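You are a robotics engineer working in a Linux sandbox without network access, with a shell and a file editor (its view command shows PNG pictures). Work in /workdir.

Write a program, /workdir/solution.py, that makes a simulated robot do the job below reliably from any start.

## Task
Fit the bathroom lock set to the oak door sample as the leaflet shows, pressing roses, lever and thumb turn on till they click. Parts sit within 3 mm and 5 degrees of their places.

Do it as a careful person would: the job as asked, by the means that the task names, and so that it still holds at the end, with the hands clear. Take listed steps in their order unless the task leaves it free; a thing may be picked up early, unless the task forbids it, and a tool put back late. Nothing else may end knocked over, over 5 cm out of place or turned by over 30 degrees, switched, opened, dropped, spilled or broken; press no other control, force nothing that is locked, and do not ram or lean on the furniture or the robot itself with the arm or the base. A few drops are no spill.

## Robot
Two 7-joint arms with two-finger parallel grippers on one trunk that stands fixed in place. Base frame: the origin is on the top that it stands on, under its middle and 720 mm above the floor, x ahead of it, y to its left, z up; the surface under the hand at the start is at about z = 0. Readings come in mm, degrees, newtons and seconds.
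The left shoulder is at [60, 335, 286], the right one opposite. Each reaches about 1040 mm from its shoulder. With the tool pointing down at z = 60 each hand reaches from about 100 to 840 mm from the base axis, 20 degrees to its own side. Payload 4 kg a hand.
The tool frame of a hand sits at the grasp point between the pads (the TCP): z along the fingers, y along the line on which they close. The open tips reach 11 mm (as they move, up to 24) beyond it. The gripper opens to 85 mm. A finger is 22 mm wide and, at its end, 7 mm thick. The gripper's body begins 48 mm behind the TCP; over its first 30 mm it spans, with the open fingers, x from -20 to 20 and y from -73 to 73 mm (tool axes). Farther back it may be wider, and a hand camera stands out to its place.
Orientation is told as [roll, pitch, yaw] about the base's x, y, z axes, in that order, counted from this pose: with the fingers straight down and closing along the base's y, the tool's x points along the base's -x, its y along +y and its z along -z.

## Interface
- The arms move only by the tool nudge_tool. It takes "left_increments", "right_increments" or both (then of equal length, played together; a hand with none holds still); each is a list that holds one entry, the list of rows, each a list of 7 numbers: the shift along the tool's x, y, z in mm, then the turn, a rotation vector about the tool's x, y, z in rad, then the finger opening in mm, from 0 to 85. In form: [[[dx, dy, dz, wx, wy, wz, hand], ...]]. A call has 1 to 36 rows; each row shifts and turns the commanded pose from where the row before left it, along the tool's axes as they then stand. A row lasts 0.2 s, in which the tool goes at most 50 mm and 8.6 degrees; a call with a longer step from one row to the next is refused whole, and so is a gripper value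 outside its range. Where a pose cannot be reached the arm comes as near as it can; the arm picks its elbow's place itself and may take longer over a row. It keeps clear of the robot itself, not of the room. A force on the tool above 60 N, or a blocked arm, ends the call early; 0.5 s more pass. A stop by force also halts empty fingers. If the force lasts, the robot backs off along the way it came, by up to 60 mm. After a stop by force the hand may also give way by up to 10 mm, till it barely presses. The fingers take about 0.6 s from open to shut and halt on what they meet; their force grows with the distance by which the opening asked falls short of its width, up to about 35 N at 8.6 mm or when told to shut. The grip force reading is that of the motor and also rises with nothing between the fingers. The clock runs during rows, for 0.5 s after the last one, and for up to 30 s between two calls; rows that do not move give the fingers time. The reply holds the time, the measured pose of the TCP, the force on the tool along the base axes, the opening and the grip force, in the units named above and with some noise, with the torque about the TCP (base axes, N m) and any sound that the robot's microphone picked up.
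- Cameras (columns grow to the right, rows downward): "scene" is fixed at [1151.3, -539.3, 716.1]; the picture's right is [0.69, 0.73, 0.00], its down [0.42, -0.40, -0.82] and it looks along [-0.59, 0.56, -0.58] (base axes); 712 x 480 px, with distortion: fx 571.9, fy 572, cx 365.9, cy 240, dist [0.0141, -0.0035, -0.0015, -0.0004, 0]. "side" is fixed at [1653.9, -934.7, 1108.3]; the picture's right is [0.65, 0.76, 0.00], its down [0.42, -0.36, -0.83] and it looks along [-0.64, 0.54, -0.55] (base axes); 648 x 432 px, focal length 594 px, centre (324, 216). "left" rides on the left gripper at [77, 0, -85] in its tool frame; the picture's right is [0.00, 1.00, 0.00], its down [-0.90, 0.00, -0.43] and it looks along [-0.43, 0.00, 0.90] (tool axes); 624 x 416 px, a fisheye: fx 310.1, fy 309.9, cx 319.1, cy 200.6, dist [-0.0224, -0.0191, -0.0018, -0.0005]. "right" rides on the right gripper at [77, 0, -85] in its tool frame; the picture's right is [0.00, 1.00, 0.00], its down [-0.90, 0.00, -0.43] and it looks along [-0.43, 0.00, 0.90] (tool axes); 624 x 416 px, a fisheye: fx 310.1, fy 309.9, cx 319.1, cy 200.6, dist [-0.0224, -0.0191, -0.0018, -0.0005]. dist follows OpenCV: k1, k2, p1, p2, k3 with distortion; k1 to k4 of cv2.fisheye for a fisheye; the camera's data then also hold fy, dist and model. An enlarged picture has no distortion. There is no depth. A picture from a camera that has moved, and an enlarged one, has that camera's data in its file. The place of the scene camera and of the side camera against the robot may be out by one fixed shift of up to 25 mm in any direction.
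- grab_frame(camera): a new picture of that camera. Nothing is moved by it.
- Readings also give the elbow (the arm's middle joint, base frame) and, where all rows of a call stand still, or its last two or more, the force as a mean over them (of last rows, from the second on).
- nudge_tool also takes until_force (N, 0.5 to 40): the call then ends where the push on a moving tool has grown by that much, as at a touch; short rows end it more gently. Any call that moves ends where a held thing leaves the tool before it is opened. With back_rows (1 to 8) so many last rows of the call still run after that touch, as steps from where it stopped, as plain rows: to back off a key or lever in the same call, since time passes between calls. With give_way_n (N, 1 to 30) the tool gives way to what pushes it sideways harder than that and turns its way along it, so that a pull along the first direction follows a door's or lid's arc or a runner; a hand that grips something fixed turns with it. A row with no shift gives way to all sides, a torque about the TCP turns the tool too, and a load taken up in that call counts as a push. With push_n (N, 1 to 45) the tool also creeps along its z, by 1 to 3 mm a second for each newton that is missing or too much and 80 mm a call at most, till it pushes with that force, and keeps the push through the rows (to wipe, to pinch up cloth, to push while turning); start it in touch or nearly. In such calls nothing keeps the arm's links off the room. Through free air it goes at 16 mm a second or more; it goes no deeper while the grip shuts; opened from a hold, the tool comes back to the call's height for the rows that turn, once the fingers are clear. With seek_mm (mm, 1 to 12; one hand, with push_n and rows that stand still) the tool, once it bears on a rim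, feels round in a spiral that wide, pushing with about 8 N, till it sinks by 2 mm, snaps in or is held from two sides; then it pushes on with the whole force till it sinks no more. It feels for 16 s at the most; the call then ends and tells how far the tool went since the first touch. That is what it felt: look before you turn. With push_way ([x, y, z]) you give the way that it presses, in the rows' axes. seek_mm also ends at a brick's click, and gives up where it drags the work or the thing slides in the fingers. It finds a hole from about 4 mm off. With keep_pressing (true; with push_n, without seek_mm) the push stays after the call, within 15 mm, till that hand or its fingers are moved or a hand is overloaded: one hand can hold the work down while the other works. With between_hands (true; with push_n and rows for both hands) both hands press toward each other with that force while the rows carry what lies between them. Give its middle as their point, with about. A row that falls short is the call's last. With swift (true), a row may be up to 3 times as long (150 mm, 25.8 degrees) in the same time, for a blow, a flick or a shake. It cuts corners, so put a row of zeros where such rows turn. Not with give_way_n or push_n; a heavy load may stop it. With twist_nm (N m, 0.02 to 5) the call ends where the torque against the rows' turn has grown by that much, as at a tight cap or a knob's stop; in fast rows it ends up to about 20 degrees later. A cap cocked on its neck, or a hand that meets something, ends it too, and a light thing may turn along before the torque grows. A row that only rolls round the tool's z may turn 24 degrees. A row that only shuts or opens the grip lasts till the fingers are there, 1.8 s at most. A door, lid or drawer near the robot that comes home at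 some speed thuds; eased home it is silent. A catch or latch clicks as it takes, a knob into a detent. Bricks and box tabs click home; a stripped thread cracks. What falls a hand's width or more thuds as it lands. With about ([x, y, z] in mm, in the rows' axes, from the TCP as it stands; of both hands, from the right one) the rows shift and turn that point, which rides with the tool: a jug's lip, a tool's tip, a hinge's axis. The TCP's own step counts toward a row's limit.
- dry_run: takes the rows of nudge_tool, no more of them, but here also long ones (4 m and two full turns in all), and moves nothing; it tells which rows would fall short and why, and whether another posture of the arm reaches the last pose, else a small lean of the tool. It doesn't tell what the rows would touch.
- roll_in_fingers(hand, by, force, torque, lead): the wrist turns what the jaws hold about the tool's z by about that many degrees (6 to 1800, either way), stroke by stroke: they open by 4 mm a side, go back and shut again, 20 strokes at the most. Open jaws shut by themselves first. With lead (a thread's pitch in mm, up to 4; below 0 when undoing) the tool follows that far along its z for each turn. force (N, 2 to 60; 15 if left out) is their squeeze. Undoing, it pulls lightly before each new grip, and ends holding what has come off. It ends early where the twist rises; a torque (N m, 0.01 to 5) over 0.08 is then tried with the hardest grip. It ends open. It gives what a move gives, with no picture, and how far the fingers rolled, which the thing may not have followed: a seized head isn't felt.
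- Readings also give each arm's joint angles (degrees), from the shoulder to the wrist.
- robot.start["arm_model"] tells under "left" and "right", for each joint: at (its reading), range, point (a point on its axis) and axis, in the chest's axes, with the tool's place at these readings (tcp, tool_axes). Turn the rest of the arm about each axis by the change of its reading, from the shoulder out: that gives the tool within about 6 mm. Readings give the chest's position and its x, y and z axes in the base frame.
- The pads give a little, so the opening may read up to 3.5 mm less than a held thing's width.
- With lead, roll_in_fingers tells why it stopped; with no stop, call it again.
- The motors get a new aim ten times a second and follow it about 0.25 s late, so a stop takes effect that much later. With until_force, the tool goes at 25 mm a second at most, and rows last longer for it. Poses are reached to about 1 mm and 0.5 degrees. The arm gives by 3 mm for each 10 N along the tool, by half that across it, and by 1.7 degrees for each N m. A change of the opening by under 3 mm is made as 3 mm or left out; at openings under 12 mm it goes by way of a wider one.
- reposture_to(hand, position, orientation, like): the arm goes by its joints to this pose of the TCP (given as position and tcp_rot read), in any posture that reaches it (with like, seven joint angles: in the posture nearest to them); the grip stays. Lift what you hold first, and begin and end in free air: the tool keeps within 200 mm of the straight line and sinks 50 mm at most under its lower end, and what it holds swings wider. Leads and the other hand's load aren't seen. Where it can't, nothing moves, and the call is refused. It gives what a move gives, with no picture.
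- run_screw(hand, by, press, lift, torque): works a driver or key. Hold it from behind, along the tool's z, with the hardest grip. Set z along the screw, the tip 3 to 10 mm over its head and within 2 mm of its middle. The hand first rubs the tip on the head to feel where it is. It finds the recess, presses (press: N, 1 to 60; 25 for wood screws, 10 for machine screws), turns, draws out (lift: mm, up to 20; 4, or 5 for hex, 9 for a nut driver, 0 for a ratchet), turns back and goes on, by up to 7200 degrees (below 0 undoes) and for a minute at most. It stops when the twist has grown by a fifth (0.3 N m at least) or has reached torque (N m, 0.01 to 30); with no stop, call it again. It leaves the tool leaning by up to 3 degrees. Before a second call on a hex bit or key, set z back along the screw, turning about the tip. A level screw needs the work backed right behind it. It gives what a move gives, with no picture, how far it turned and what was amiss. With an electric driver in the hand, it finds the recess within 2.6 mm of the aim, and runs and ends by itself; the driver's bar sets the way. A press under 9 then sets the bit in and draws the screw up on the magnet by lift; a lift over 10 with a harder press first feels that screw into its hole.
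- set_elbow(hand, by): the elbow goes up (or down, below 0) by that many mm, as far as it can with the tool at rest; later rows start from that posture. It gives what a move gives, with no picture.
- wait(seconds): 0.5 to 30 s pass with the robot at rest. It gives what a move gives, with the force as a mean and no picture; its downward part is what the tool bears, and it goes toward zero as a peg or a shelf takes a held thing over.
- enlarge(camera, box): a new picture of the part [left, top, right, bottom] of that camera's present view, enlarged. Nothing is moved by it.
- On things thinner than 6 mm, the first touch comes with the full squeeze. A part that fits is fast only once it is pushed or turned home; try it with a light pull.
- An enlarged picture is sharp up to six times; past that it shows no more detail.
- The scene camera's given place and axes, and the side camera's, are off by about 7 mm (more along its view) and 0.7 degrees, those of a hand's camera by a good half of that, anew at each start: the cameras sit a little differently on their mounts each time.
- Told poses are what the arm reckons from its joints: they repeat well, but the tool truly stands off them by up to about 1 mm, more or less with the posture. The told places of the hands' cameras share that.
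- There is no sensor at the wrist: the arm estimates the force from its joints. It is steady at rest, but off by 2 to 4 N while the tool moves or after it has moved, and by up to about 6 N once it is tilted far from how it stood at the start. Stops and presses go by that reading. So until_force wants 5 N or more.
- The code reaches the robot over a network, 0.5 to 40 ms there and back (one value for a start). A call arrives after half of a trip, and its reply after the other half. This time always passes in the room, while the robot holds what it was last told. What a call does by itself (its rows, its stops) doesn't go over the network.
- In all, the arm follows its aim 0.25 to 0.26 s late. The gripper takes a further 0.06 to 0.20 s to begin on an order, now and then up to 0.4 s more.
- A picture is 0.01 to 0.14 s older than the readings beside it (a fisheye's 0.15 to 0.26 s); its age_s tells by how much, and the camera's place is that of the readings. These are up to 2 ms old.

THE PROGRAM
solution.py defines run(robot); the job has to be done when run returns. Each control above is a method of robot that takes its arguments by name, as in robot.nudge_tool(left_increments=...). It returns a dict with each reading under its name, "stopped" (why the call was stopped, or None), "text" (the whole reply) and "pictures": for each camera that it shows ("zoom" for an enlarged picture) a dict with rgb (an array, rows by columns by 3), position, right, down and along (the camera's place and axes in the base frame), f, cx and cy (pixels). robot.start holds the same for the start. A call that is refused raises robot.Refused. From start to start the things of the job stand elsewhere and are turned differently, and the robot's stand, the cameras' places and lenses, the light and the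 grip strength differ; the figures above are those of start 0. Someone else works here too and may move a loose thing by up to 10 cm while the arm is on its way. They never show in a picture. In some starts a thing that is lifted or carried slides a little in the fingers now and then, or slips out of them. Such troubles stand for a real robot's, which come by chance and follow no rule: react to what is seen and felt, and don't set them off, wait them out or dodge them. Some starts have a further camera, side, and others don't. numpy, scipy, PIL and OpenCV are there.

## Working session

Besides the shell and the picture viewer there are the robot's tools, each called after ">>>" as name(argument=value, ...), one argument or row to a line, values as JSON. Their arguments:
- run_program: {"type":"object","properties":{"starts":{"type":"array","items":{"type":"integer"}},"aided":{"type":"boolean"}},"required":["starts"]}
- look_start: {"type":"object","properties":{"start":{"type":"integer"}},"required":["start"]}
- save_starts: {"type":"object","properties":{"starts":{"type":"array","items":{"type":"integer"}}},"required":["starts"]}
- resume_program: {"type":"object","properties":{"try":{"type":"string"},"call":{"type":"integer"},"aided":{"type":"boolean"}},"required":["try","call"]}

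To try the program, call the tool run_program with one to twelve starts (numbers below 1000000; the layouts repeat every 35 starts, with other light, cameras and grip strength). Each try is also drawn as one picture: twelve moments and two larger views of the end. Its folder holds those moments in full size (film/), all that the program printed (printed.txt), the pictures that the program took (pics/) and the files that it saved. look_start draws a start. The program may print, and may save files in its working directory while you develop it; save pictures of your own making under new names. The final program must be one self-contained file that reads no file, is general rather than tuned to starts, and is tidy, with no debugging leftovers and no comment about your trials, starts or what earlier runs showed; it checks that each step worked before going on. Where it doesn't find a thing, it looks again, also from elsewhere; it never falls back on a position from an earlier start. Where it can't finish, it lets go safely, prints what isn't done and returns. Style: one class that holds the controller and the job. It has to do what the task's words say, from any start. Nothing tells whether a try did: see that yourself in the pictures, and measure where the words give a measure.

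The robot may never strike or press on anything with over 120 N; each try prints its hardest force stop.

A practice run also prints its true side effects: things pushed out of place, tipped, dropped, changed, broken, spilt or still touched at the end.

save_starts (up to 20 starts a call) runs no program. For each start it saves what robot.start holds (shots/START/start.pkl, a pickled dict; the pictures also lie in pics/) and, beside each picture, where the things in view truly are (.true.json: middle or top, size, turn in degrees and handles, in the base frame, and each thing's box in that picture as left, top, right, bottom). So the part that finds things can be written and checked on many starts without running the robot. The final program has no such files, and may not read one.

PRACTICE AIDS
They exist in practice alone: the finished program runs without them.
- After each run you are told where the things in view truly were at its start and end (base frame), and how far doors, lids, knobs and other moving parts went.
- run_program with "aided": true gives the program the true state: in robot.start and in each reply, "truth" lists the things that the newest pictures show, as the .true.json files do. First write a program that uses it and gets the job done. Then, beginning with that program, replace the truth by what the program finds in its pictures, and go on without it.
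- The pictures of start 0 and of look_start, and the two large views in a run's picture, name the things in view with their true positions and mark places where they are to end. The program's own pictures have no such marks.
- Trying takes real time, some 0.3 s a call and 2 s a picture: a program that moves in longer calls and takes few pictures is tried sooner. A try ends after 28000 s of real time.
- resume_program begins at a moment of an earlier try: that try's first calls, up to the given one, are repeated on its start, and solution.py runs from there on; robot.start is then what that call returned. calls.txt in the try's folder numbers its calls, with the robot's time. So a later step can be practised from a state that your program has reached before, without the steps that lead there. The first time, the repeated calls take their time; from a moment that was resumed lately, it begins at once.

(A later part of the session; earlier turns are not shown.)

```bash
cd /workdir && cat src/00*.py src/10*.py src/20*.py 2>/dev/null
```

```text
from collections import namedtuple
from contextlib import suppress
from functools import lru_cache
from itertools import product
from types import SimpleNamespace

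import cv2
import numpy as np
from scipy.spatial.transform import Rotation

X, Y, Z = np.eye(3)
inv = np.linalg.inv
norm = np.linalg.norm


# ---------------------------------------------------------------- poses (4 x 4, mm)

def unit(v):
    v = np.asarray(v, float)
    return v / np.maximum(norm(v, axis=-1, keepdims=True), 1e-9)


def pose(position=(0, 0, 0), axes=np.eye(3)):
    m = np.eye(4)
    m[:3, :3], m[:3, 3] = axes, position
    return m


def shift(x=0.0, y=0.0, z=0.0):
    return pose((x, y, z))


def turn(axis, degrees):
    return pose(axes=cv2.Rodrigues(unit(axis) * np.radians(degrees))[0])


def twist(six):
    """A pose from a shift in mm and a rotation vector in degrees."""
    return pose(six[:3], cv2.Rodrigues(np.radians(six[3:6]))[0])


def untwist(m):
    return np.r_[m[:3, 3], Rotation.from_matrix(m[:3, :3]).as_rotvec(degrees=True)]


def euler_angles(m):
    """Roll, pitch and yaw in degrees."""
    yaw = np.degrees(np.arctan2(m[1, 0], m[0, 0]))
    rest = turn(Z, -yaw) @ m
    return np.degrees([np.arctan2(-rest[1, 2], rest[1, 1]), np.arctan2(-rest[2, 0], rest[0, 0]), np.radians(yaw)]).tolist()


def frame(position, z, y):
    """The pose with that z axis and its y axis as near to y as can be."""
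    z = unit(z)
    x = unit(np.cross(y, z))
    return pose(position, np.c_[x, np.cross(z, x), z])


def moved(m, points):
    return np.asarray(points, float) @ m[:3, :3].T + m[:3, 3]


def carried(poses, points):
    """The points under each of many poses."""
    return np.asarray(points, float) @ poses[..., :3, :3].swapaxes(-1, -2) + poses[..., None, :3, 3]


def apart(a, b):
    """Distance and angle between two poses."""
    six = untwist(inv(a) @ b)
    return norm(six[:3]), norm(six[3:])


# ---------------------------------------------------------------- solids and their edges

Solid = namedtuple('Solid', 'frame half fillet round')


def box(xs, ys, zs, fillet=0.0):
    bounds = np.array([xs, ys, zs], float)
    return Solid(pose(bounds.mean(1)), np.ptp(bounds, axis=1) / 2, fillet, False)


def rod(a, b, radius, fillet=0.0):
    a, b = np.array(a, float), np.array(b, float)
    across = Y if abs(unit(b - a)[1]) < 0.9 else X
    half = np.array([radius, radius, norm(b - a) / 2])
    return Solid(frame((a + b) / 2, b - a, across), half, fillet, True)


def placed(m, solids):
    return [s._replace(frame=m @ s.frame) for s in solids]


def distance(solids, points):
    """Signed distance from each point to the nearest of the solids."""
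    points = np.asarray(points, np.float32)
    nearest = np.full(points.shape[:-1], 1e4, np.float32)
    flat = points.reshape(-1, 3).T
    for s in solids:
        back = inv(s.frame).astype(np.float32)
        q = np.abs(back[:3, :3] @ flat + back[:3, 3:])
        if s.round:
            q = np.stack([np.hypot(q[0], q[1]), q[2]])
        q -= (s.half[-len(q):, None] - s.fillet).astype(np.float32)
        d = np.sqrt((np.maximum(q, 0) ** 2).sum(0)) + np.minimum(q.max(0), 0) - s.fillet
        nearest = np.minimum(nearest, d.reshape(nearest.shape))
    return nearest


def clearance(solids, points, horizon=70.0):
    """Like distance, but it stops counting at the horizon and so can skip far solids."""
    flat = np.reshape(points, (-1, 3))
    low, high = flat.min(0) - horizon, flat.max(0) + horizon
    near = [s for s in solids
            if (np.abs(s.frame[:3, 3] - (low + high) / 2) < np.abs(s.frame[:3, :3]) @ s.half + (high - low) / 2).all()]
    return np.minimum(distance(near, points), horizon)


def balls(solids, size):
    """Rows of centre and radius, of balls that cover the solids."""
    found = []
    for s in solids:
        counts = np.ceil(2 * s.half / size).astype(int)
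        counts[:2] = 1 if s.round else counts[:2]
        cell = s.half / counts
        centres = np.array(list(product(*(c * np.arange(1 - n, n, 2) for c, n in zip(cell, counts)))))
        found.append(np.c_[moved(s.frame, centres), np.full(len(centres), norm(cell[s.round:]))])
    return np.concatenate(found)


def hidden(solids, points, eye, start=0.8):
    """Which points have one of the solids between them and the eye."""
    blocked = np.zeros(len(points), bool)
    for s in solids:
        back = inv(s.frame)
        p = moved(back, points)
        d = moved(back, eye) - p
        length = norm(d, axis=1)
        d = np.where(np.abs(d) < 1e-6, 1e-6, d) / length[:, None]
        half = s.half - 0.1 - 0.35 * s.fillet
        a, b = (-half - p) / d, (half - p) / d
        near, far = np.minimum(a, b).max(1), np.maximum(a, b).min(1)
        if s.round:
            dd, pd = (d[:, :2] ** 2).sum(1), (p[:, :2] * d[:, :2]).sum(1)
            inside = pd ** 2 - dd * ((p[:, :2] ** 2).sum(1) - half[0] ** 2)
            root = np.sqrt(np.maximum(inside, 0))
            near, far = np.maximum(near, (-pd - root) / dd), np.minimum(far, (-pd + root) / dd)
        blocked |= np.maximum(near, start) < np.minimum(far, length)
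    return blocked


def skin(solids, step):
    """Points on the outside of the solids and their normals."""
    found = []
    for s in solids:
        grid = [np.linspace(-h, h, int(np.ceil(2 * h / step)) + 1) for h in s.half]
        if s.round:
            p = np.array([(r * np.cos(a), r * np.sin(a), z) for r in np.arange(s.half[0], 0, -step)
                          for a in np.linspace(0, 2 * np.pi, max(6, int(7 * r / step)), endpoint=False)
                          for z in (grid[2] if r == s.half[0] else grid[2][[0, -1]])])
        else:
            faces = [np.meshgrid(*(g[[0, -1]] if i == k else g for i, g in enumerate(grid))) for k in range(3)]
            p = np.unique(np.concatenate([np.reshape(f, (3, -1)).T for f in faces]), axis=0)
        p = moved(s.frame, p)
        d = distance([s], p)
        normal = unit(np.stack([distance([s], p + e) - distance([s], p - e) for e in 0.2 * np.eye(3)], 1))
        found.append(np.c_[p - normal * d[:, None], normal])
    found = np.concatenate(found)
    return found[distance(solids, found[:, :3]) > -0.05]


# An edge sample is a row: point, tangent, the two neighbouring normals, radius.
# With a radius it lies on the axis of a rounded surface and shows only as an outline.

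def line(a, b, n1, n2, radius=0.0, step=1.5):
    a, b = np.array(a, float), np.array(b, float)
    count = max(3, int(norm(b - a) / step))
    at = (np.arange(count) + 1) / (count + 1)
    return np.c_[a + at[:, None] * (b - a), np.tile(np.r_[unit(b - a), n1, n2, radius], (count, 1))]


def circle(centre, normal, radius, rim=False, step=1.5):
    """A circle on a face; a rim also shows when only the wall below it does."""
    axes = frame(centre, normal, Y if abs(normal[1]) < 0.9 else X)[:3, :3]
    a = np.linspace(0, 2 * np.pi, max(12, int(2 * np.pi * radius / step)), endpoint=False)
    out = np.c_[np.cos(a), np.sin(a), 0 * a] @ axes.T
    face = np.tile(normal, (len(a), 1))
    return np.c_[centre + radius * out, np.cross(normal, out), face, out if rim else face, 0 * a]


def rectangle(centre, u, v, step=1.5):
    """A rectangle with the half sides u and v on the face whose normal is u x v."""
    n = unit(np.cross(u, v))
    c = [centre + a * u + b * v for a, b in ((-1, -1), (1, -1), (1, 1), (-1, 1))]
    return np.concatenate([line(c[i - 1], c[i], n, n, step=step) for i in range(4)])


def edges_of(s, step=1.5):
    inner = s.half - s.fillet
    if s.round:
        parts = [line(-inner[2] * Z, inner[2] * Z, 0 * Z, 0 * Z, s.half[0], step / 2)]
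        if not s.fillet:
            parts += [circle(k * s.half[2] * Z, k * Z, s.half[0], True, step) for k in (1, -1)]
    else:
        parts = []
        for i, j, k in product(range(3), (1, -1), (1, -1)):
            along, n1, n2 = np.roll(np.eye(3), -i, 0) * [[1], [j], [k]]
            middle = (n1 + n2) * inner
            parts.append(line(middle - along * inner, middle + along * inner, n1, n2, s.fillet, step))
    rows = np.concatenate(parts)
    rows[:, :12] = (rows[:, :12].reshape(-1, 3) @ s.frame[:3, :3].T).reshape(-1, 12)
    rows[:, :3] += s.frame[:3, 3]
    return rows


def visible_edges(model, eye, screens=()):
    """Points and tangents of the model's edges as seen from the eye (all in the model's axes)."""
    p, t, n1, n2 = (model.edges[:, i:i + 3] for i in (0, 3, 6, 9))
    radius = model.edges[:, 12]
    sight = unit(eye - p)
    side = unit(np.cross(t, sight))
    wedge = n1 + n2
    alternate = 1 - 2 * (np.arange(len(p)) % 2)
    side *= np.where(wedge.any(1), np.sign((side * wedge).sum(1)), alternate)[:, None]
    outline = np.minimum((side * n1).sum(1), (side * n2).sum(1)) >= 0
    facing = np.maximum((sight * n1).sum(1), (sight * n2).sum(1)) > 0.12
    keep = np.where(radius > 0, outline, facing) & (np.abs((sight * t).sum(1)) < 0.97)
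    p = p + radius[:, None] * side
    index = np.flatnonzero(keep)
    index = index[~hidden(list(model.solids) + list(screens), p[index], eye)]
    return p[index], t[index], index


# ---------------------------------------------------------------- the things, measured in mm
# Door axes: origin on the table under the middle of the mortised edge, y into the door.

DOOR_TOP, MORTISE_Z, BACKSET, ROSE_TOP = 66.0, 44.0, 57.0, 75.0
LATCH_X, BOLT_X, LUG_X = -45.0, 40.0, 19.0
HALF_TURN = [np.eye(4), turn(Z, 180)]
FIRM = (20, 30, 40)


def shape(solids, edges, **more):
    points = skin(solids, 3.0 if max(s.half.max() for s in solids) < 80 else 12.0)
    middle = (points[:, :3].min(0) + points[:, :3].max(0)) / 2
    arms = np.sqrt(points[:, :3].var(0).sum() - points[:, :3].var(0))
    return SimpleNamespace(solids=solids, edges=np.concatenate(edges), points=points[:, :3], normals=points[:, 3:],
                           middle=middle, arms=arms, radius=norm(points[:, :3] - middle, axis=1).max(), **more)


def door_shape():
    body = box((-100, 100), (0, 130), (22, DOOR_TOP))
    edges = [edges_of(body, 3)]
    for x, recess in ((LATCH_X, 29.3), (BOLT_X, 22.8)):
        edges += [circle(np.array([x + dx, BACKSET, DOOR_TOP]), Z, r, step=1)
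                  for dx, r in ((0, 7.7), (LUG_X, 3.05), (-LUG_X, 3.05))]
        edges.append(rectangle(np.array([x, 0, MORTISE_Z]), recess * X, 13.25 * Z, 3))
    return shape([body], edges)


def tube_shape(plate, tongue, tongue_fillet, ring, square, colour):
    """Latch or bolt: origin in the middle of the faceplate's front, y along the body."""
    solids = [box((-10, 10), (3, 73), (-8, 8)), box((-plate, plate), (0, 3), (-12.5, 12.5), 0.8),
              box((-8, 8), (-tongue, 1), (-5.5, 5.5), tongue_fillet)]
    edges = [edges_of(s, 1.2) for s in solids]
    for up in (1, -1):
        follower = np.array([0, BACKSET, 8.0 * up])
        edges += [circle(follower, up * Z, 8.15, step=0.8), circle(follower, up * Z, ring, step=1.2),
                  rectangle(follower, up * square * X, square * Y, 1.0)]
    return shape(solids, edges, colour=colour, lean=25, way=Y, depth=73, nose=73 * Y, symmetries=[np.eye(4), turn(Y, 180)],
                 pushed=(24, (0, -11, -6), (10, 18)))


def spindle_shape(half, length, colour):
    """Origin in the middle of the lower end."""
    bar = box((-half, half), (-half, half), (0, length))
    symmetries = [flip @ turn(Z, a) for flip in (np.eye(4), shift(z=length) @ turn(X, 180)) for a in range(0, 360, 90)]
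    coarse, fine = (edges_of(bar._replace(half=bar.half - (0.1, 0.1, 0.3)), step) for step in (0.9, 0.4))
    edges = [coarse[np.abs(coarse[:, 5]) > 0.5], fine[np.abs(fine[:, 5]) < 0.5]]
    return shape([bar], edges, colour=colour, lean=180, way=-Z, depth=54, nose=0 * Z, symmetries=symmetries,
                 length=length, pushed=(0, (0, 0, length), (8,)))


def rose_shape():
    """Origin in the middle of the underside, the two lugs along x."""
    disc = rod((0, 0, 0), (0, 0, 8), 26)
    lugs = [rod((x, 0, -9), (x, 0, 0), 2.75) for x in (-LUG_X, LUG_X)]
    faces = [circle(9 * Z, Z, 25, step=1.2), circle(9 * Z, Z, 8.45, step=0.8), circle(0 * Z, -Z, 8.45, step=0.8)]
    rose = shape([disc] + lugs, [edges_of(disc, 1.5)] + faces, colour='steel', lean=30, way=-Z, depth=28, nose=0 * Z,
                 symmetries=HALF_TURN, pushed=(28, (0, 0, 9), FIRM))
    solid = norm(rose.points[:, :2], axis=1) > 8.5
    rose.points, rose.normals = rose.points[solid], rose.normals[solid]
    rose.lugs = SimpleNamespace(solids=rose.solids, edges=np.concatenate([edges_of(s, 0.7) for s in lugs]))
    return rose


def socket_parts(square, hub_radius, hub_top):
    solids = [rod((0, 0, 1), (0, 0, 5), 8), rod((0, 0, 5), (0, 0, hub_top), hub_radius)]
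    edges = [edges_of(s, 1.0) for s in solids]
    return solids, edges + [circle(0 * Z, -Z, 7.1, step=1.0), rectangle(0 * Z, square * Y, square * X, 0.5)]


def lever_shape():
    """Origin in the mouth of the socket, the grip along y."""
    solids, edges = socket_parts(4.35, 10.5, 27)
    bend = [(0, 10 - 10 * np.cos(a), 30.5 + 10 * np.sin(a)) for a in np.radians([0, 30, 60, 90])]
    spine = [(0, 0, 27)] + bend + [(0, 115.5, 40.5)]
    for a, b in zip(spine, spine[1:]):
        solids.append(rod(a, b, 9.5))
        edges.append(line(a, b, 0 * Z, 0 * Z, 9.5, 0.7))
    return shape(solids, edges + [circle(np.array(spine[-1]), Y, 9.5, True, 1.0)], colour='steel', lean=180,
                 way=-Z, depth=22, nose=0 * Z, symmetries=[np.eye(4)], pushed=(0, (0, 4, 50), FIRM))


def thumb_turn_shape():
    """Origin in the mouth of the socket, the wing along y."""
    solids, edges = socket_parts(3.4, 11.5, 18)
    wing = box((-4.5, 4.5), (-18, 18), (16, 33), 3)
    return shape(solids + [wing], edges + [edges_of(wing, 0.6)], colour='steel', lean=180,
                 way=-Z, depth=14, nose=0 * Z, symmetries=HALF_TURN, pushed=(0, (0, 0, 33), FIRM))


def leaflet_shape():
    """The stand is a tent; its printed side faces -y."""
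    foot, ridge, back = np.array([0, -96.0, 0]), np.array([0, 38.0, 265]), np.array([0, 96.0, 0])
    sheets = [Solid(frame((a + b) / 2, b - a, X), np.array([1, 210, norm(b - a) / 2]), 0.0, False)
              for a, b in ((foot, ridge), (back, ridge))]
    sheets += [box((-210, 210), (-96 + 0.5 * z, 96 - 0.22 * z), (0, z)) for z in (60, 120, 180)]
    return shape(sheets, [rectangle((foot + ridge) / 2 + 1.2 * Z, 210 * X, (ridge - foot) / 2, 4)])


DOOR, LEAFLET = door_shape(), leaflet_shape()
BOARDS = [box((-355, -155), (-30, 95), (0, 6)), box((155, 355), (-50, 105), (0, 14))]
PLINTH = box((-125, 125), (10, 130), (0, 22))
RACKS = BOARDS + [box((-340, -310), (-15, 81), (6, 26)), box((-274, -260), (0, 60), (6, 14)),
                  box((-194, -180), (0, 60), (6, 14)), box((318, 342), (66, 82), (14, 45)),
                  box((262, 268), (-18, -12), (14, 26)), box((326, 334), (-24, -16), (14, 26))]
FIXTURES = DOOR.solids + [PLINTH] + RACKS
STATION = shape(DOOR.solids + BOARDS + [PLINTH], [DOOR.edges] + [edges_of(s, 6) for s in BOARDS + [PLINTH]])
LADDER = [box((-300, 300), (376, 824), (-700, 200)), box((-258, 258), (376, 392), (180, 324))] + [
    Solid(frame((281 * k, 600, 175), (-0.28 * k, 0, 1), Y), np.array([depth, width, 930]), 0.0, False)
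    for k in (1, -1) for depth, width in ((29, 222), (44, 195))]
WORKTOP = box((-520, 560), (-400, 335), (-50, 50))
TABLE = box((-2000, 2000), (-2000, 2000), (-100, 0))
APRON = box((-60, 55), (-70, 0), (0, 50))
LEAFLET_ZONE = box((40, 600), (105, 380), (0, 270))
SHAPES = {'latch': tube_shape(28.5, 11, 2.5, 6.2, 4.5, 'steel'), 'bolt': tube_shape(22, 2, 0.6, 4.8, 3.5, 'brass'),
          'thick spindle': spindle_shape(4, 80, 'steel'), 'thin spindle': spindle_shape(3, 72, 'brass'),
          'rose': rose_shape(), 'lever': lever_shape(), 'thumb turn': thumb_turn_shape()}
SPINDLE_RACK = {'thick spindle': shift(-325, 65, 6), 'thin spindle': shift(-325, 0, 6)}
SEATS = {'latch': shift(LATCH_X, 0, MORTISE_Z), 'bolt': shift(BOLT_X, 0, MORTISE_Z),
         'thick spindle': shift(LATCH_X, BACKSET, 12), 'thin spindle': shift(BOLT_X, BACKSET, 12),
         'first rose': shift(LATCH_X, BACKSET, DOOR_TOP), 'second rose': shift(BOLT_X, BACKSET, DOOR_TOP),
         'lever': shift(LATCH_X, BACKSET, 70), 'thumb turn': shift(BOLT_X, BACKSET, 70)}
TUBES = ('latch', 'bolt')
THROUGH = {'thick spindle': 'latch', 'thin spindle': 'bolt'}
CLICKING = {'first rose': 'thick spindle', 'second rose': 'thin spindle', 'lever': 'thick spindle', 'thumb turn': 'thin spindle'}


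def shape_of(name):
    return SHAPES['rose' if name.endswith('rose') else name]


# The robot: its mast and arm columns in the base frame, a hand in the tool frame.

DOWN = np.diag([-1.0, 1.0, -1.0, 1.0])
MAST = [rod((0, 0, 0), (0, 0, 50), 47), box((-100, 68), (-30, 30), (45, 128)), rod((5, 0, 100), (-200, 0, 900), 20)]
ARM_RADIUS, OPEN = 50.0, 85.0


def tip_reach(gap):
    """How far the fingertips stand beyond the grasp point."""
    return np.sqrt(57.5 ** 2 - (gap / 2 - 5.7) ** 2) - 33.1


@lru_cache
def fingers(gap):
    tip, solids = tip_reach(gap), []
    for k in (1, -1):
        def span(a, b):
            return sorted((k * (gap / 2 + a), k * (gap / 2 + b)))
        solids += [box((-11, 11), span(0, 7.5), (tip - 38, tip)), box((-9, 9), span(7, 14), (tip - 40, tip - 6)),
                   box((-19, 19), span(2, 16), (tip - 52, tip - 37)),
                   rod((0, k * (gap / 2 + 21), tip - 47), (0, k * (53 + gap / 11), -62 - 0.3 * gap), 12)]
        solids += [rod((x, k * (gap / 2 + 8), tip - 44), (x, k * 13, -77), 7) for x in (-12, 12)]
    return solids


PALM = [box((-20, 20), (-42, 42), (-98, -62)), rod((0, 0, -95), (0, 0, -200), 39), box((62, 92), (-13, 13), (-110, -79)),
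        box((35, 65), (-8, 8), (-118, -96)), box((-53, -26), (-18, 18), (-118, -78)), box((30, 74), (-46, 46), (-162, -126))]


@lru_cache
def hand_balls(gap):
    return balls(fingers(gap) + PALM, 27)


@lru_cache
def hand_skin(gap):
    """Points on a hand: fine on the fingers' ends, coarser farther back."""
    fine, coarse = skin(fingers(gap), 4)[:, :3], skin(fingers(gap) + PALM, 13)[:, :3]
    return np.concatenate([fine[fine[:, 2] > tip_reach(gap) - 26], coarse[coarse[:, 2] <= tip_reach(gap) - 26]])
```

```bash
cd /workdir && cat src/25_kin.py src/30_vision.py src/35_find.py
```

```text
# ---------------------------------------------------------------- arm kinematics (degrees)

def arm_chain(model, chest):
    axes = unit(model['axis'])
    cross = np.array([np.cross(np.eye(3), a) for a in axes])
    low, high = np.array(model['range']).T
    tool_axes = Rotation.from_matrix(np.array(model['tool_axes']).T).as_matrix()
    return SimpleNamespace(zero=np.array(model['at']), axes=axes, points=np.add(model['point'], chest), cross=cross,
                           square=cross @ cross, low=low, high=high, tool=pose(np.add(model['tcp'], chest), tool_axes))


def forward(chain, q):
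    """Tool poses, joint points and joint axes for many postures."""
    angle = np.radians(q - chain.zero)[:, :, None, None]
    turns = np.eye(3) + np.sin(angle) * chain.cross + (1 - np.cos(angle)) * chain.square
    m = np.tile(np.eye(4), (len(q), 1, 1))
    points, axes = np.empty((2, len(q), 7, 3))
    for i in range(7):
        points[:, i] = m[:, :3, :3] @ chain.points[i] + m[:, :3, 3]
        axes[:, i] = m[:, :3, :3] @ chain.axes[i]
        m[:, :3, :3] = m[:, :3, :3] @ turns[:, i]
        m[:, :3, 3] = points[:, i] - m[:, :3, :3] @ chain.points[i]
    return m @ chain.tool, points, axes


def limit_room(chain, q):
    return np.minimum(q - chain.low, chain.high - q)


def inverse(chain, goals, q, rounds=30, comfort=True):
    """Postures that reach the goals from the seeds q, and which of them got there.
    With comfort, the spare freedom lifts the elbow and keeps the joints off their ends."""
    q = np.array(q, float)
    for k in range(rounds + 1):
        tool, points, axes = forward(chain, q)
        spin = Rotation.from_matrix(goals[..., :3, :3] @ tool[:, :3, :3].transpose(0, 2, 1))
        error = np.c_[(goals[..., :3, 3] - tool[:, :3, 3]) / 300, spin.as_rotvec()]
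        if k == rounds:
            return q, (norm(error, axis=1) < 0.004) & (limit_room(chain, q).min(1) > 3)
        jt = np.concatenate([np.cross(axes, tool[:, None, :3, 3] - points) / 300, axes], 2)
        wish = np.zeros_like(q)
        if comfort and 4 < k < rounds - 5:
            inward = np.sign(chain.low + chain.high - 2 * q)
            wish = 0.45 * inward * np.clip(1 - limit_room(chain, q) / 35, 0, 1.2) ** 2
            wish[:, :3] += np.cross(axes[:, :3], points[:, 3:4] - points[:, :3])[:, :, 2] / 900
        j = jt.transpose(0, 2, 1)
        step = wish + (jt @ np.linalg.solve(j @ jt + 5e-4 * np.eye(6), error[..., None] - j @ wish[..., None]))[..., 0]
        q += np.degrees(step / np.maximum(1, np.abs(step).max(1, keepdims=True) / 0.6))
        q[:, 3] = np.maximum(q[:, 3], 6)
        if comfort:
            q = (q + 180) % 360 - 180


def seeds(chain, goals, now):
    """For each goal: the present posture, and elbow-up ones with the wrist bent either way."""
    wrist = goals[:, :3, 3] - 310 * goals[:, :3, 2] - chain.points[0]
    heading = np.degrees(np.arctan2(wrist[:, 1], wrist[:, 0])) * chain.axes[0, 2]
    found = [np.tile(now, (len(goals), 1))]
    for swing, bend in ((0, 60), (0, -60), (35, 60), (-35, 60)):
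        found.append(np.tile([0.0, 25, swing, 95, 0, bend, 0], (len(goals), 1)))
        found[-1][:, 0] = heading - 0.7 * swing * chain.axes[0, 2] * chain.axes[2, 2] / abs(chain.axes[2, 2])
    return np.stack(found, 1)


def strain(chain, q):
    """How awkward postures are: joints near their ends, a stretched arm, a low or swung elbow."""
    _, points, _ = forward(chain, q)
    shoulder, elbow, wrist = points[:, 1], points[:, 3], points[:, 5]
    flat = np.abs(unit(np.cross(elbow - shoulder, wrist - shoulder))[:, 2])
    ends = (np.clip(1 - limit_room(chain, q) / 28, 0, 1) ** 2).sum(1)
    return 5 * ends + 1.5 * flat ** 2 + np.clip((330 - elbow[:, 2]) / 60, 0, None) + (np.abs(q[:, 4]) > 130)


def arm_balls(points):
    """Centres of balls that cover upper arm, forearm and wrist, from the joint points."""
    chain = [(1, 3, 6), (3, 5, 6), (5, 6, 3)]
    return np.concatenate([points[:, a, None] + np.linspace(0, 1, n + 1)[1:, None]
                           * (points[:, b] - points[:, a])[:, None] for a, b, n in chain], 1)


def between(a, b, step=45.0, degrees=8.0):
    """Poses on the straight way from a (left out) to b."""
    spin = untwist(inv(a) @ b)[3:]
    way = b[:3, 3] - a[:3, 3]
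    count = int(max(1, np.ceil(norm(way) / step), np.ceil(norm(spin) / degrees)))
    return [pose(way * k / count) @ a @ twist(np.r_[0, 0, 0, spin * k / count]) for k in range(1, count + 1)]


def follow(chain, q, start, goal):
    """The postures in which straight moves from the start poses leave the arm, and which can be made."""
    count = len(between(start[0], goal[0], 30))
    spin = Rotation.from_matrix(goal[:, :3, :3] @ start[:, :3, :3].swapaxes(1, 2)).as_rotvec()
    good = np.ones(len(q), bool)
    for share in np.arange(1, count + 1) / count:
        step = start + share * (goal - start)
        step[:, :3, :3] = Rotation.from_rotvec(share * spin).as_matrix() @ start[:, :3, :3]
        q, reached = inverse(chain, step, q, 3, False)
        good &= reached
    return q, good


# ---------------------------------------------------------------- pictures

def as_view(picture, camera):
    """A picture with the pose of its camera (x right, y down, z along)."""
    lens = picture['dist'] if picture.get('model') == 'fisheye' else None
    return SimpleNamespace(rgb=picture['rgb'], camera=camera, f=float(picture['f']), lens=lens, blurs={},
                           centre=np.array([picture['cx'], picture['cy']], float), screens=[], slack=0.4)


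def told_camera(picture):
    return frame(picture['position'], picture['along'], picture['down'])


def pixels(view, points):
    """Pixels of points that are given in the camera's axes."""
    if view.lens is None:
        return view.centre + view.f * points[..., :2] / np.maximum(points[..., 2:], 1e-3)
    angle = np.minimum(np.arccos(unit(points)[..., 2:]), 1.4)
    return view.centre + view.f * unit(points[..., :2]) * angle * np.polyval([*view.lens[::-1], 1], angle ** 2)


def project(view, points):
    return pixels(view, moved(inv(view.camera), points))


def rays(view, uv):
    return np.concatenate([(uv - view.centre) / view.f, np.ones_like(uv[..., :1])], -1)


def within(view, uv, margin=2):
    return ((uv > margin) & (uv < np.array(view.rgb.shape[1::-1]) - 1 - margin)).all(-1)


def sample(image, uv):
    flat = uv.reshape(-1, uv.shape[-2], 2).astype(np.float32)
    values = cv2.remap(image, flat, None, cv2.INTER_LINEAR, borderMode=cv2.BORDER_REPLICATE)
    return values.reshape(uv.shape[:-1] + image.shape[2:])


def blurred(view, level):
    """Brightness and two colour differences, smoothed for steps of 2 ** level pixels."""
    if level not in view.blurs:
        mix = np.array([[0.33, 0.34, 0.33], [1.2, -1.2, 0.0], [0.0, 0.9, -0.9]], np.float32)
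        view.blurs[level] = cv2.GaussianBlur(view.rgb.astype(np.float32) @ mix.T, (0, 0), 0.7 * 2 ** level)
    return view.blurs[level]


def find_edges(model, view, to_camera, reach, screens=()):
    """Looks across each visible edge, reach mm to either side, for the step in the picture."""
    screens = placed(inv(to_camera) @ inv(view.camera), [*view.screens, *screens])
    p, t, index = visible_edges(model, inv(to_camera)[:3, 3], screens)
    c = moved(to_camera, p)
    uv = pixels(view, c)
    keep = within(view, uv, 5) & (c[:, 2] > 20)
    if keep.sum() < 4:
        return None
    p, t, c, uv = p[keep], t[keep], c[keep], uv[keep]
    along = unit(pixels(view, c + 0.1 * t @ to_camera[:3, :3].T) - uv)
    across = along[:, ::-1] * [1, -1]
    span = max(reach * view.f / np.median(c[:, 2]), 2.5)
    level = int(np.clip(np.round(np.log2(span / 9)), 0, 3))
    step = 0.5 * 2 ** level
    count = int(span / step) + 3
    offsets = step * np.arange(-count, count + 1)
    grid = uv[:, None] + offsets[:, None] * across[:, None]
    image = blurred(view, level)
    middle, before, after = (sample(image, grid + k * 4 * step * along[:, None]) for k in (0, -1, 1))
    profile = (middle + before + after) / 3
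    slope = norm(profile[:, 4:] - profile[:, :-4], axis=2)
    oblique = norm(after - before, axis=2)[:, 2:-2]
    slope = np.maximum(slope - 0.3 * oblique, 0) / (0.5 + profile[:, 2:-2, 0] / 240)
    a, b, d = slope[:, :-2], slope[:, 1:-1], slope[:, 2:]
    peak = (b >= a) & (b > d) & (b > 3)
    at = offsets[3:-3] + step * (a - d) / (2 * np.minimum(a - 2 * b + d, -1e-6)) * peak
    strength = np.where(peak, b / (b + 14), 0)
    planes = unit(np.cross(rays(view, uv), rays(view, uv + along)))
    slide = -(planes[:, :2] * across).sum(1) * c[:, 2] / view.f
    blur = np.maximum(np.minimum(0.06 * model.edges[index[keep], 12:], 0.6), 0.9 * np.median(c[:, 2]) / view.f)
    return SimpleNamespace(points=p, planes=planes, offsets=at * slide[:, None], strength=strength, blur=blur)


def fit(model, views, place, spread, reaches=(3, 1.5, 0.8), screens=()):
    """Finds the numbers x, expected within the spread, for which the model's edges best match
    the views. place(x, view) gives the model's pose in the view's camera. Each view may also
    be off by its slack. Returns x and how well the edges matched (0 to 1)."""
    count = len(spread)
    prior = np.r_[spread, [v.slack for v in views for _ in 'xy']] ** -2.0
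    x = np.zeros(len(prior))

    def posed(x, k):
        return shift(*x[count + 2 * k:count + 2 * k + 2]) @ place(x[:count], views[k])

    match = 0.0
    for reach in reaches:
        last = [(k, e) for k, v in enumerate(views) if (e := find_edges(model, v, posed(x, k), reach, screens))]
        for width in reach * np.array([0.8, 0.55, 0.4, 0.3, 0.22]):
            normal, gradient, hits = np.diag(prior), prior * x, []
            for k, e in last:
                m = posed(x, k)
                rows = (e.planes[:, :, None] * np.c_[e.points, np.ones(len(e.points))][:, None]).reshape(-1, 12)
                misses = (rows @ m[:3].ravel())[:, None] + e.offsets
                soft = np.maximum(width, e.blur)
                votes = e.strength / (1 + (misses / soft) ** 2) ** 2
                best = votes.argmax(1)[:, None]
                miss, vote = (np.take_along_axis(a, best, 1)[:, 0] for a in (misses, votes))
                columns = np.r_[:count, count + 2 * k, count + 2 * k + 1]
                steps = 1e-3 * np.eye(len(x))[columns]
                jacobian = rows @ np.array([(posed(x + s, k) - m)[:3].ravel() / 1e-3 for s in steps]).T
                weighted = jacobian.T * vote / (1.5 * soft[:, 0]) ** 2
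                normal[np.ix_(columns, columns)] += weighted @ jacobian
                gradient[columns] += weighted @ miss
                hits.append(vote)
            x -= np.linalg.solve(normal, gradient)
            match = float(np.concatenate(hits).mean()) if hits else 0.0
    return x[:count], match


def fit_pose(model, views, guess, spread=(5, 5, 5, 8, 8, 8), reaches=(3, 1.5, 0.8), screens=()):
    """The model's pose near the guess; the spread is along its own axes, about its middle."""
    middle = pose(model.middle)
    before, after = guess @ middle, inv(middle)
    x, match = fit(model, views, lambda x, v: inv(v.camera) @ before @ twist(x) @ after, spread, reaches, screens)
    return before @ twist(x) @ after, match


def support(model, views, part, screens, tolerance=0.45):
    """How well each edge point of the part shows in the views, from 0 to 1."""
    found = [e for view in views if (e := find_edges(model, view, inv(view.camera) @ part, 3 * tolerance, screens))]
    votes = [(e.strength / (1 + (e.offsets / np.maximum(tolerance, e.blur)) ** 2) ** 2).max(1) for e in found]
    return np.concatenate(votes + [np.zeros(0)])


def evidence(model, views, part, screens, tolerance=0.45):
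    """By how much the part's edges show better than chance would have it."""
    return (support(model, views, part, screens, tolerance) - 0.16 - 0.1 * tolerance).sum()


# ---------------------------------------------------------------- finding the fixed things

def ramp(value, low, high):
    return np.clip((value - low) / (high - low), 0, 1)


def ground(xs, ys, z, step):
    x, y = np.meshgrid(np.arange(*xs, step), np.arange(*ys, step))
    return np.dstack([x, y, np.full(x.shape, float(z))])


def log_colours(view):
    """Log brightness, redness and yellowness of each pixel."""
    r, g, b = np.moveaxis(np.log(cv2.GaussianBlur(view.rgb.astype(np.float32), (0, 0), 1.0) + 8), 2, 0)
    return np.dstack([(r + g + b) / 3, r - g, g - b])


def tones(view):
    """The log colours counted from the table's, which is the commonest reddish one."""
    image = log_colours(view)
    uv = project(view, ground((100, 800), (-350, 350), 0, 8).reshape(-1, 3))
    uv = uv[within(view, uv)]
    values = sample(image, uv[None])[0] if len(uv) > 50 else image[::5, ::5].reshape(-1, 3)
    values = values[values[:, 0] >= min(np.log(50), np.median(values[:, 0]))]
    hue = values[:, 1] - values[:, 2]
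    return image - np.median(values[hue >= np.percentile(hue, 65)], 0)


def likeness(tone, middle, spread):
    return np.exp(-0.5 * (((tone - np.float32(middle)) / np.float32(spread)) ** 2).sum(-1))


def find_station(views, near=None):
    """A rough pose of the door, from its wooden top, its two boards and the table round them."""
    step, corner = 8, np.array([-400, -900])
    local = ground((-416, 417), (-416, 417), 0, step)
    surfaces = ((DOOR_TOP, (0.55, -0.07, 0.10), (0.25, 0.05, 0.06)), (10, (0.5, -0.11, 0.19), (0.28, 0.05, 0.07)),
                (0, (0.0, 0.0, 0.0), (0.3, 0.05, 0.05)))
    layers = np.zeros((3, 225, 225), np.float32)
    for view in views:
        tone = tones(view)
        for layer, (height, middle, spread) in zip(layers, surfaces):
            uv = project(view, ground((corner[0], 1400), (corner[1], 900), height, step))
            layer += sample(likeness(tone, middle, spread), uv) * within(view, uv)
    places = ground((corner[0], 1400), (corner[1], 900), 0, step)
    if near is None:
        headings, allowed = range(0, 360, 3), norm(places - (350, 0, 0), axis=2) < 550
    else:
        headings, allowed = heading_of(near) + np.arange(-10, 11, 2), norm(places - near[:3, 3], axis=2) < 75
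    best = (-np.inf, None)
    for heading in headings:
        turned = moved(turn(Z, -heading), local)
        to_door, to_boards = distance(DOOR.solids, turned + 40 * Z), distance(BOARDS, turned + 3 * Z)
        masks = to_door < 0, to_boards < 0, (0 < to_boards) & (to_boards < 40) & (to_door > 30)
        score = sum(cv2.filter2D(layer, -1, np.float32(mask / mask.sum()), borderType=cv2.BORDER_CONSTANT)
                    for layer, mask in zip(layers, masks)) * allowed
        if score.max() > best[0]:
            best = score.max(), pose(places.reshape(-1, 3)[score.argmax()]) @ turn(Z, heading)
    return best[1]


def heading_of(m):
    return np.degrees(np.arctan2(m[1, 0], m[0, 0]))


def find_leaflet(views, door):
    """The pose of the leaflet's stand, from its white face, and how well its edges match."""
    rim = LEAFLET.edges[::6, :3]
    outward = unit(rim - rim.mean(0))
    poses = np.array([door @ shift(x, y) @ turn(Z, a)
                      for x in range(200, 450, 10) for y in range(170, 320, 10) for a in range(-12, 13, 3)])
    score = np.zeros(len(poses))
    for view in views:
        tone = tones(view)
        white = ramp(tone[..., 0], 0.3, 0.6) * ramp(-tone[..., 1], 0.12, 0.2) * ramp(-tone[..., 2], -0.08, 0.0)
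        inner, outer = (project(view, carried(poses, rim + k * outward)) for k in (-9, 14))
        score += ((sample(white, inner) - sample(white, outer)) * within(view, inner) * within(view, outer)).sum(1)
    guess = poses[score.argmax()]
    return fit_pose(LEAFLET, views, guess, (15, 15, 1, 0.3, 0.3, 4), (12, 6, 3))
```

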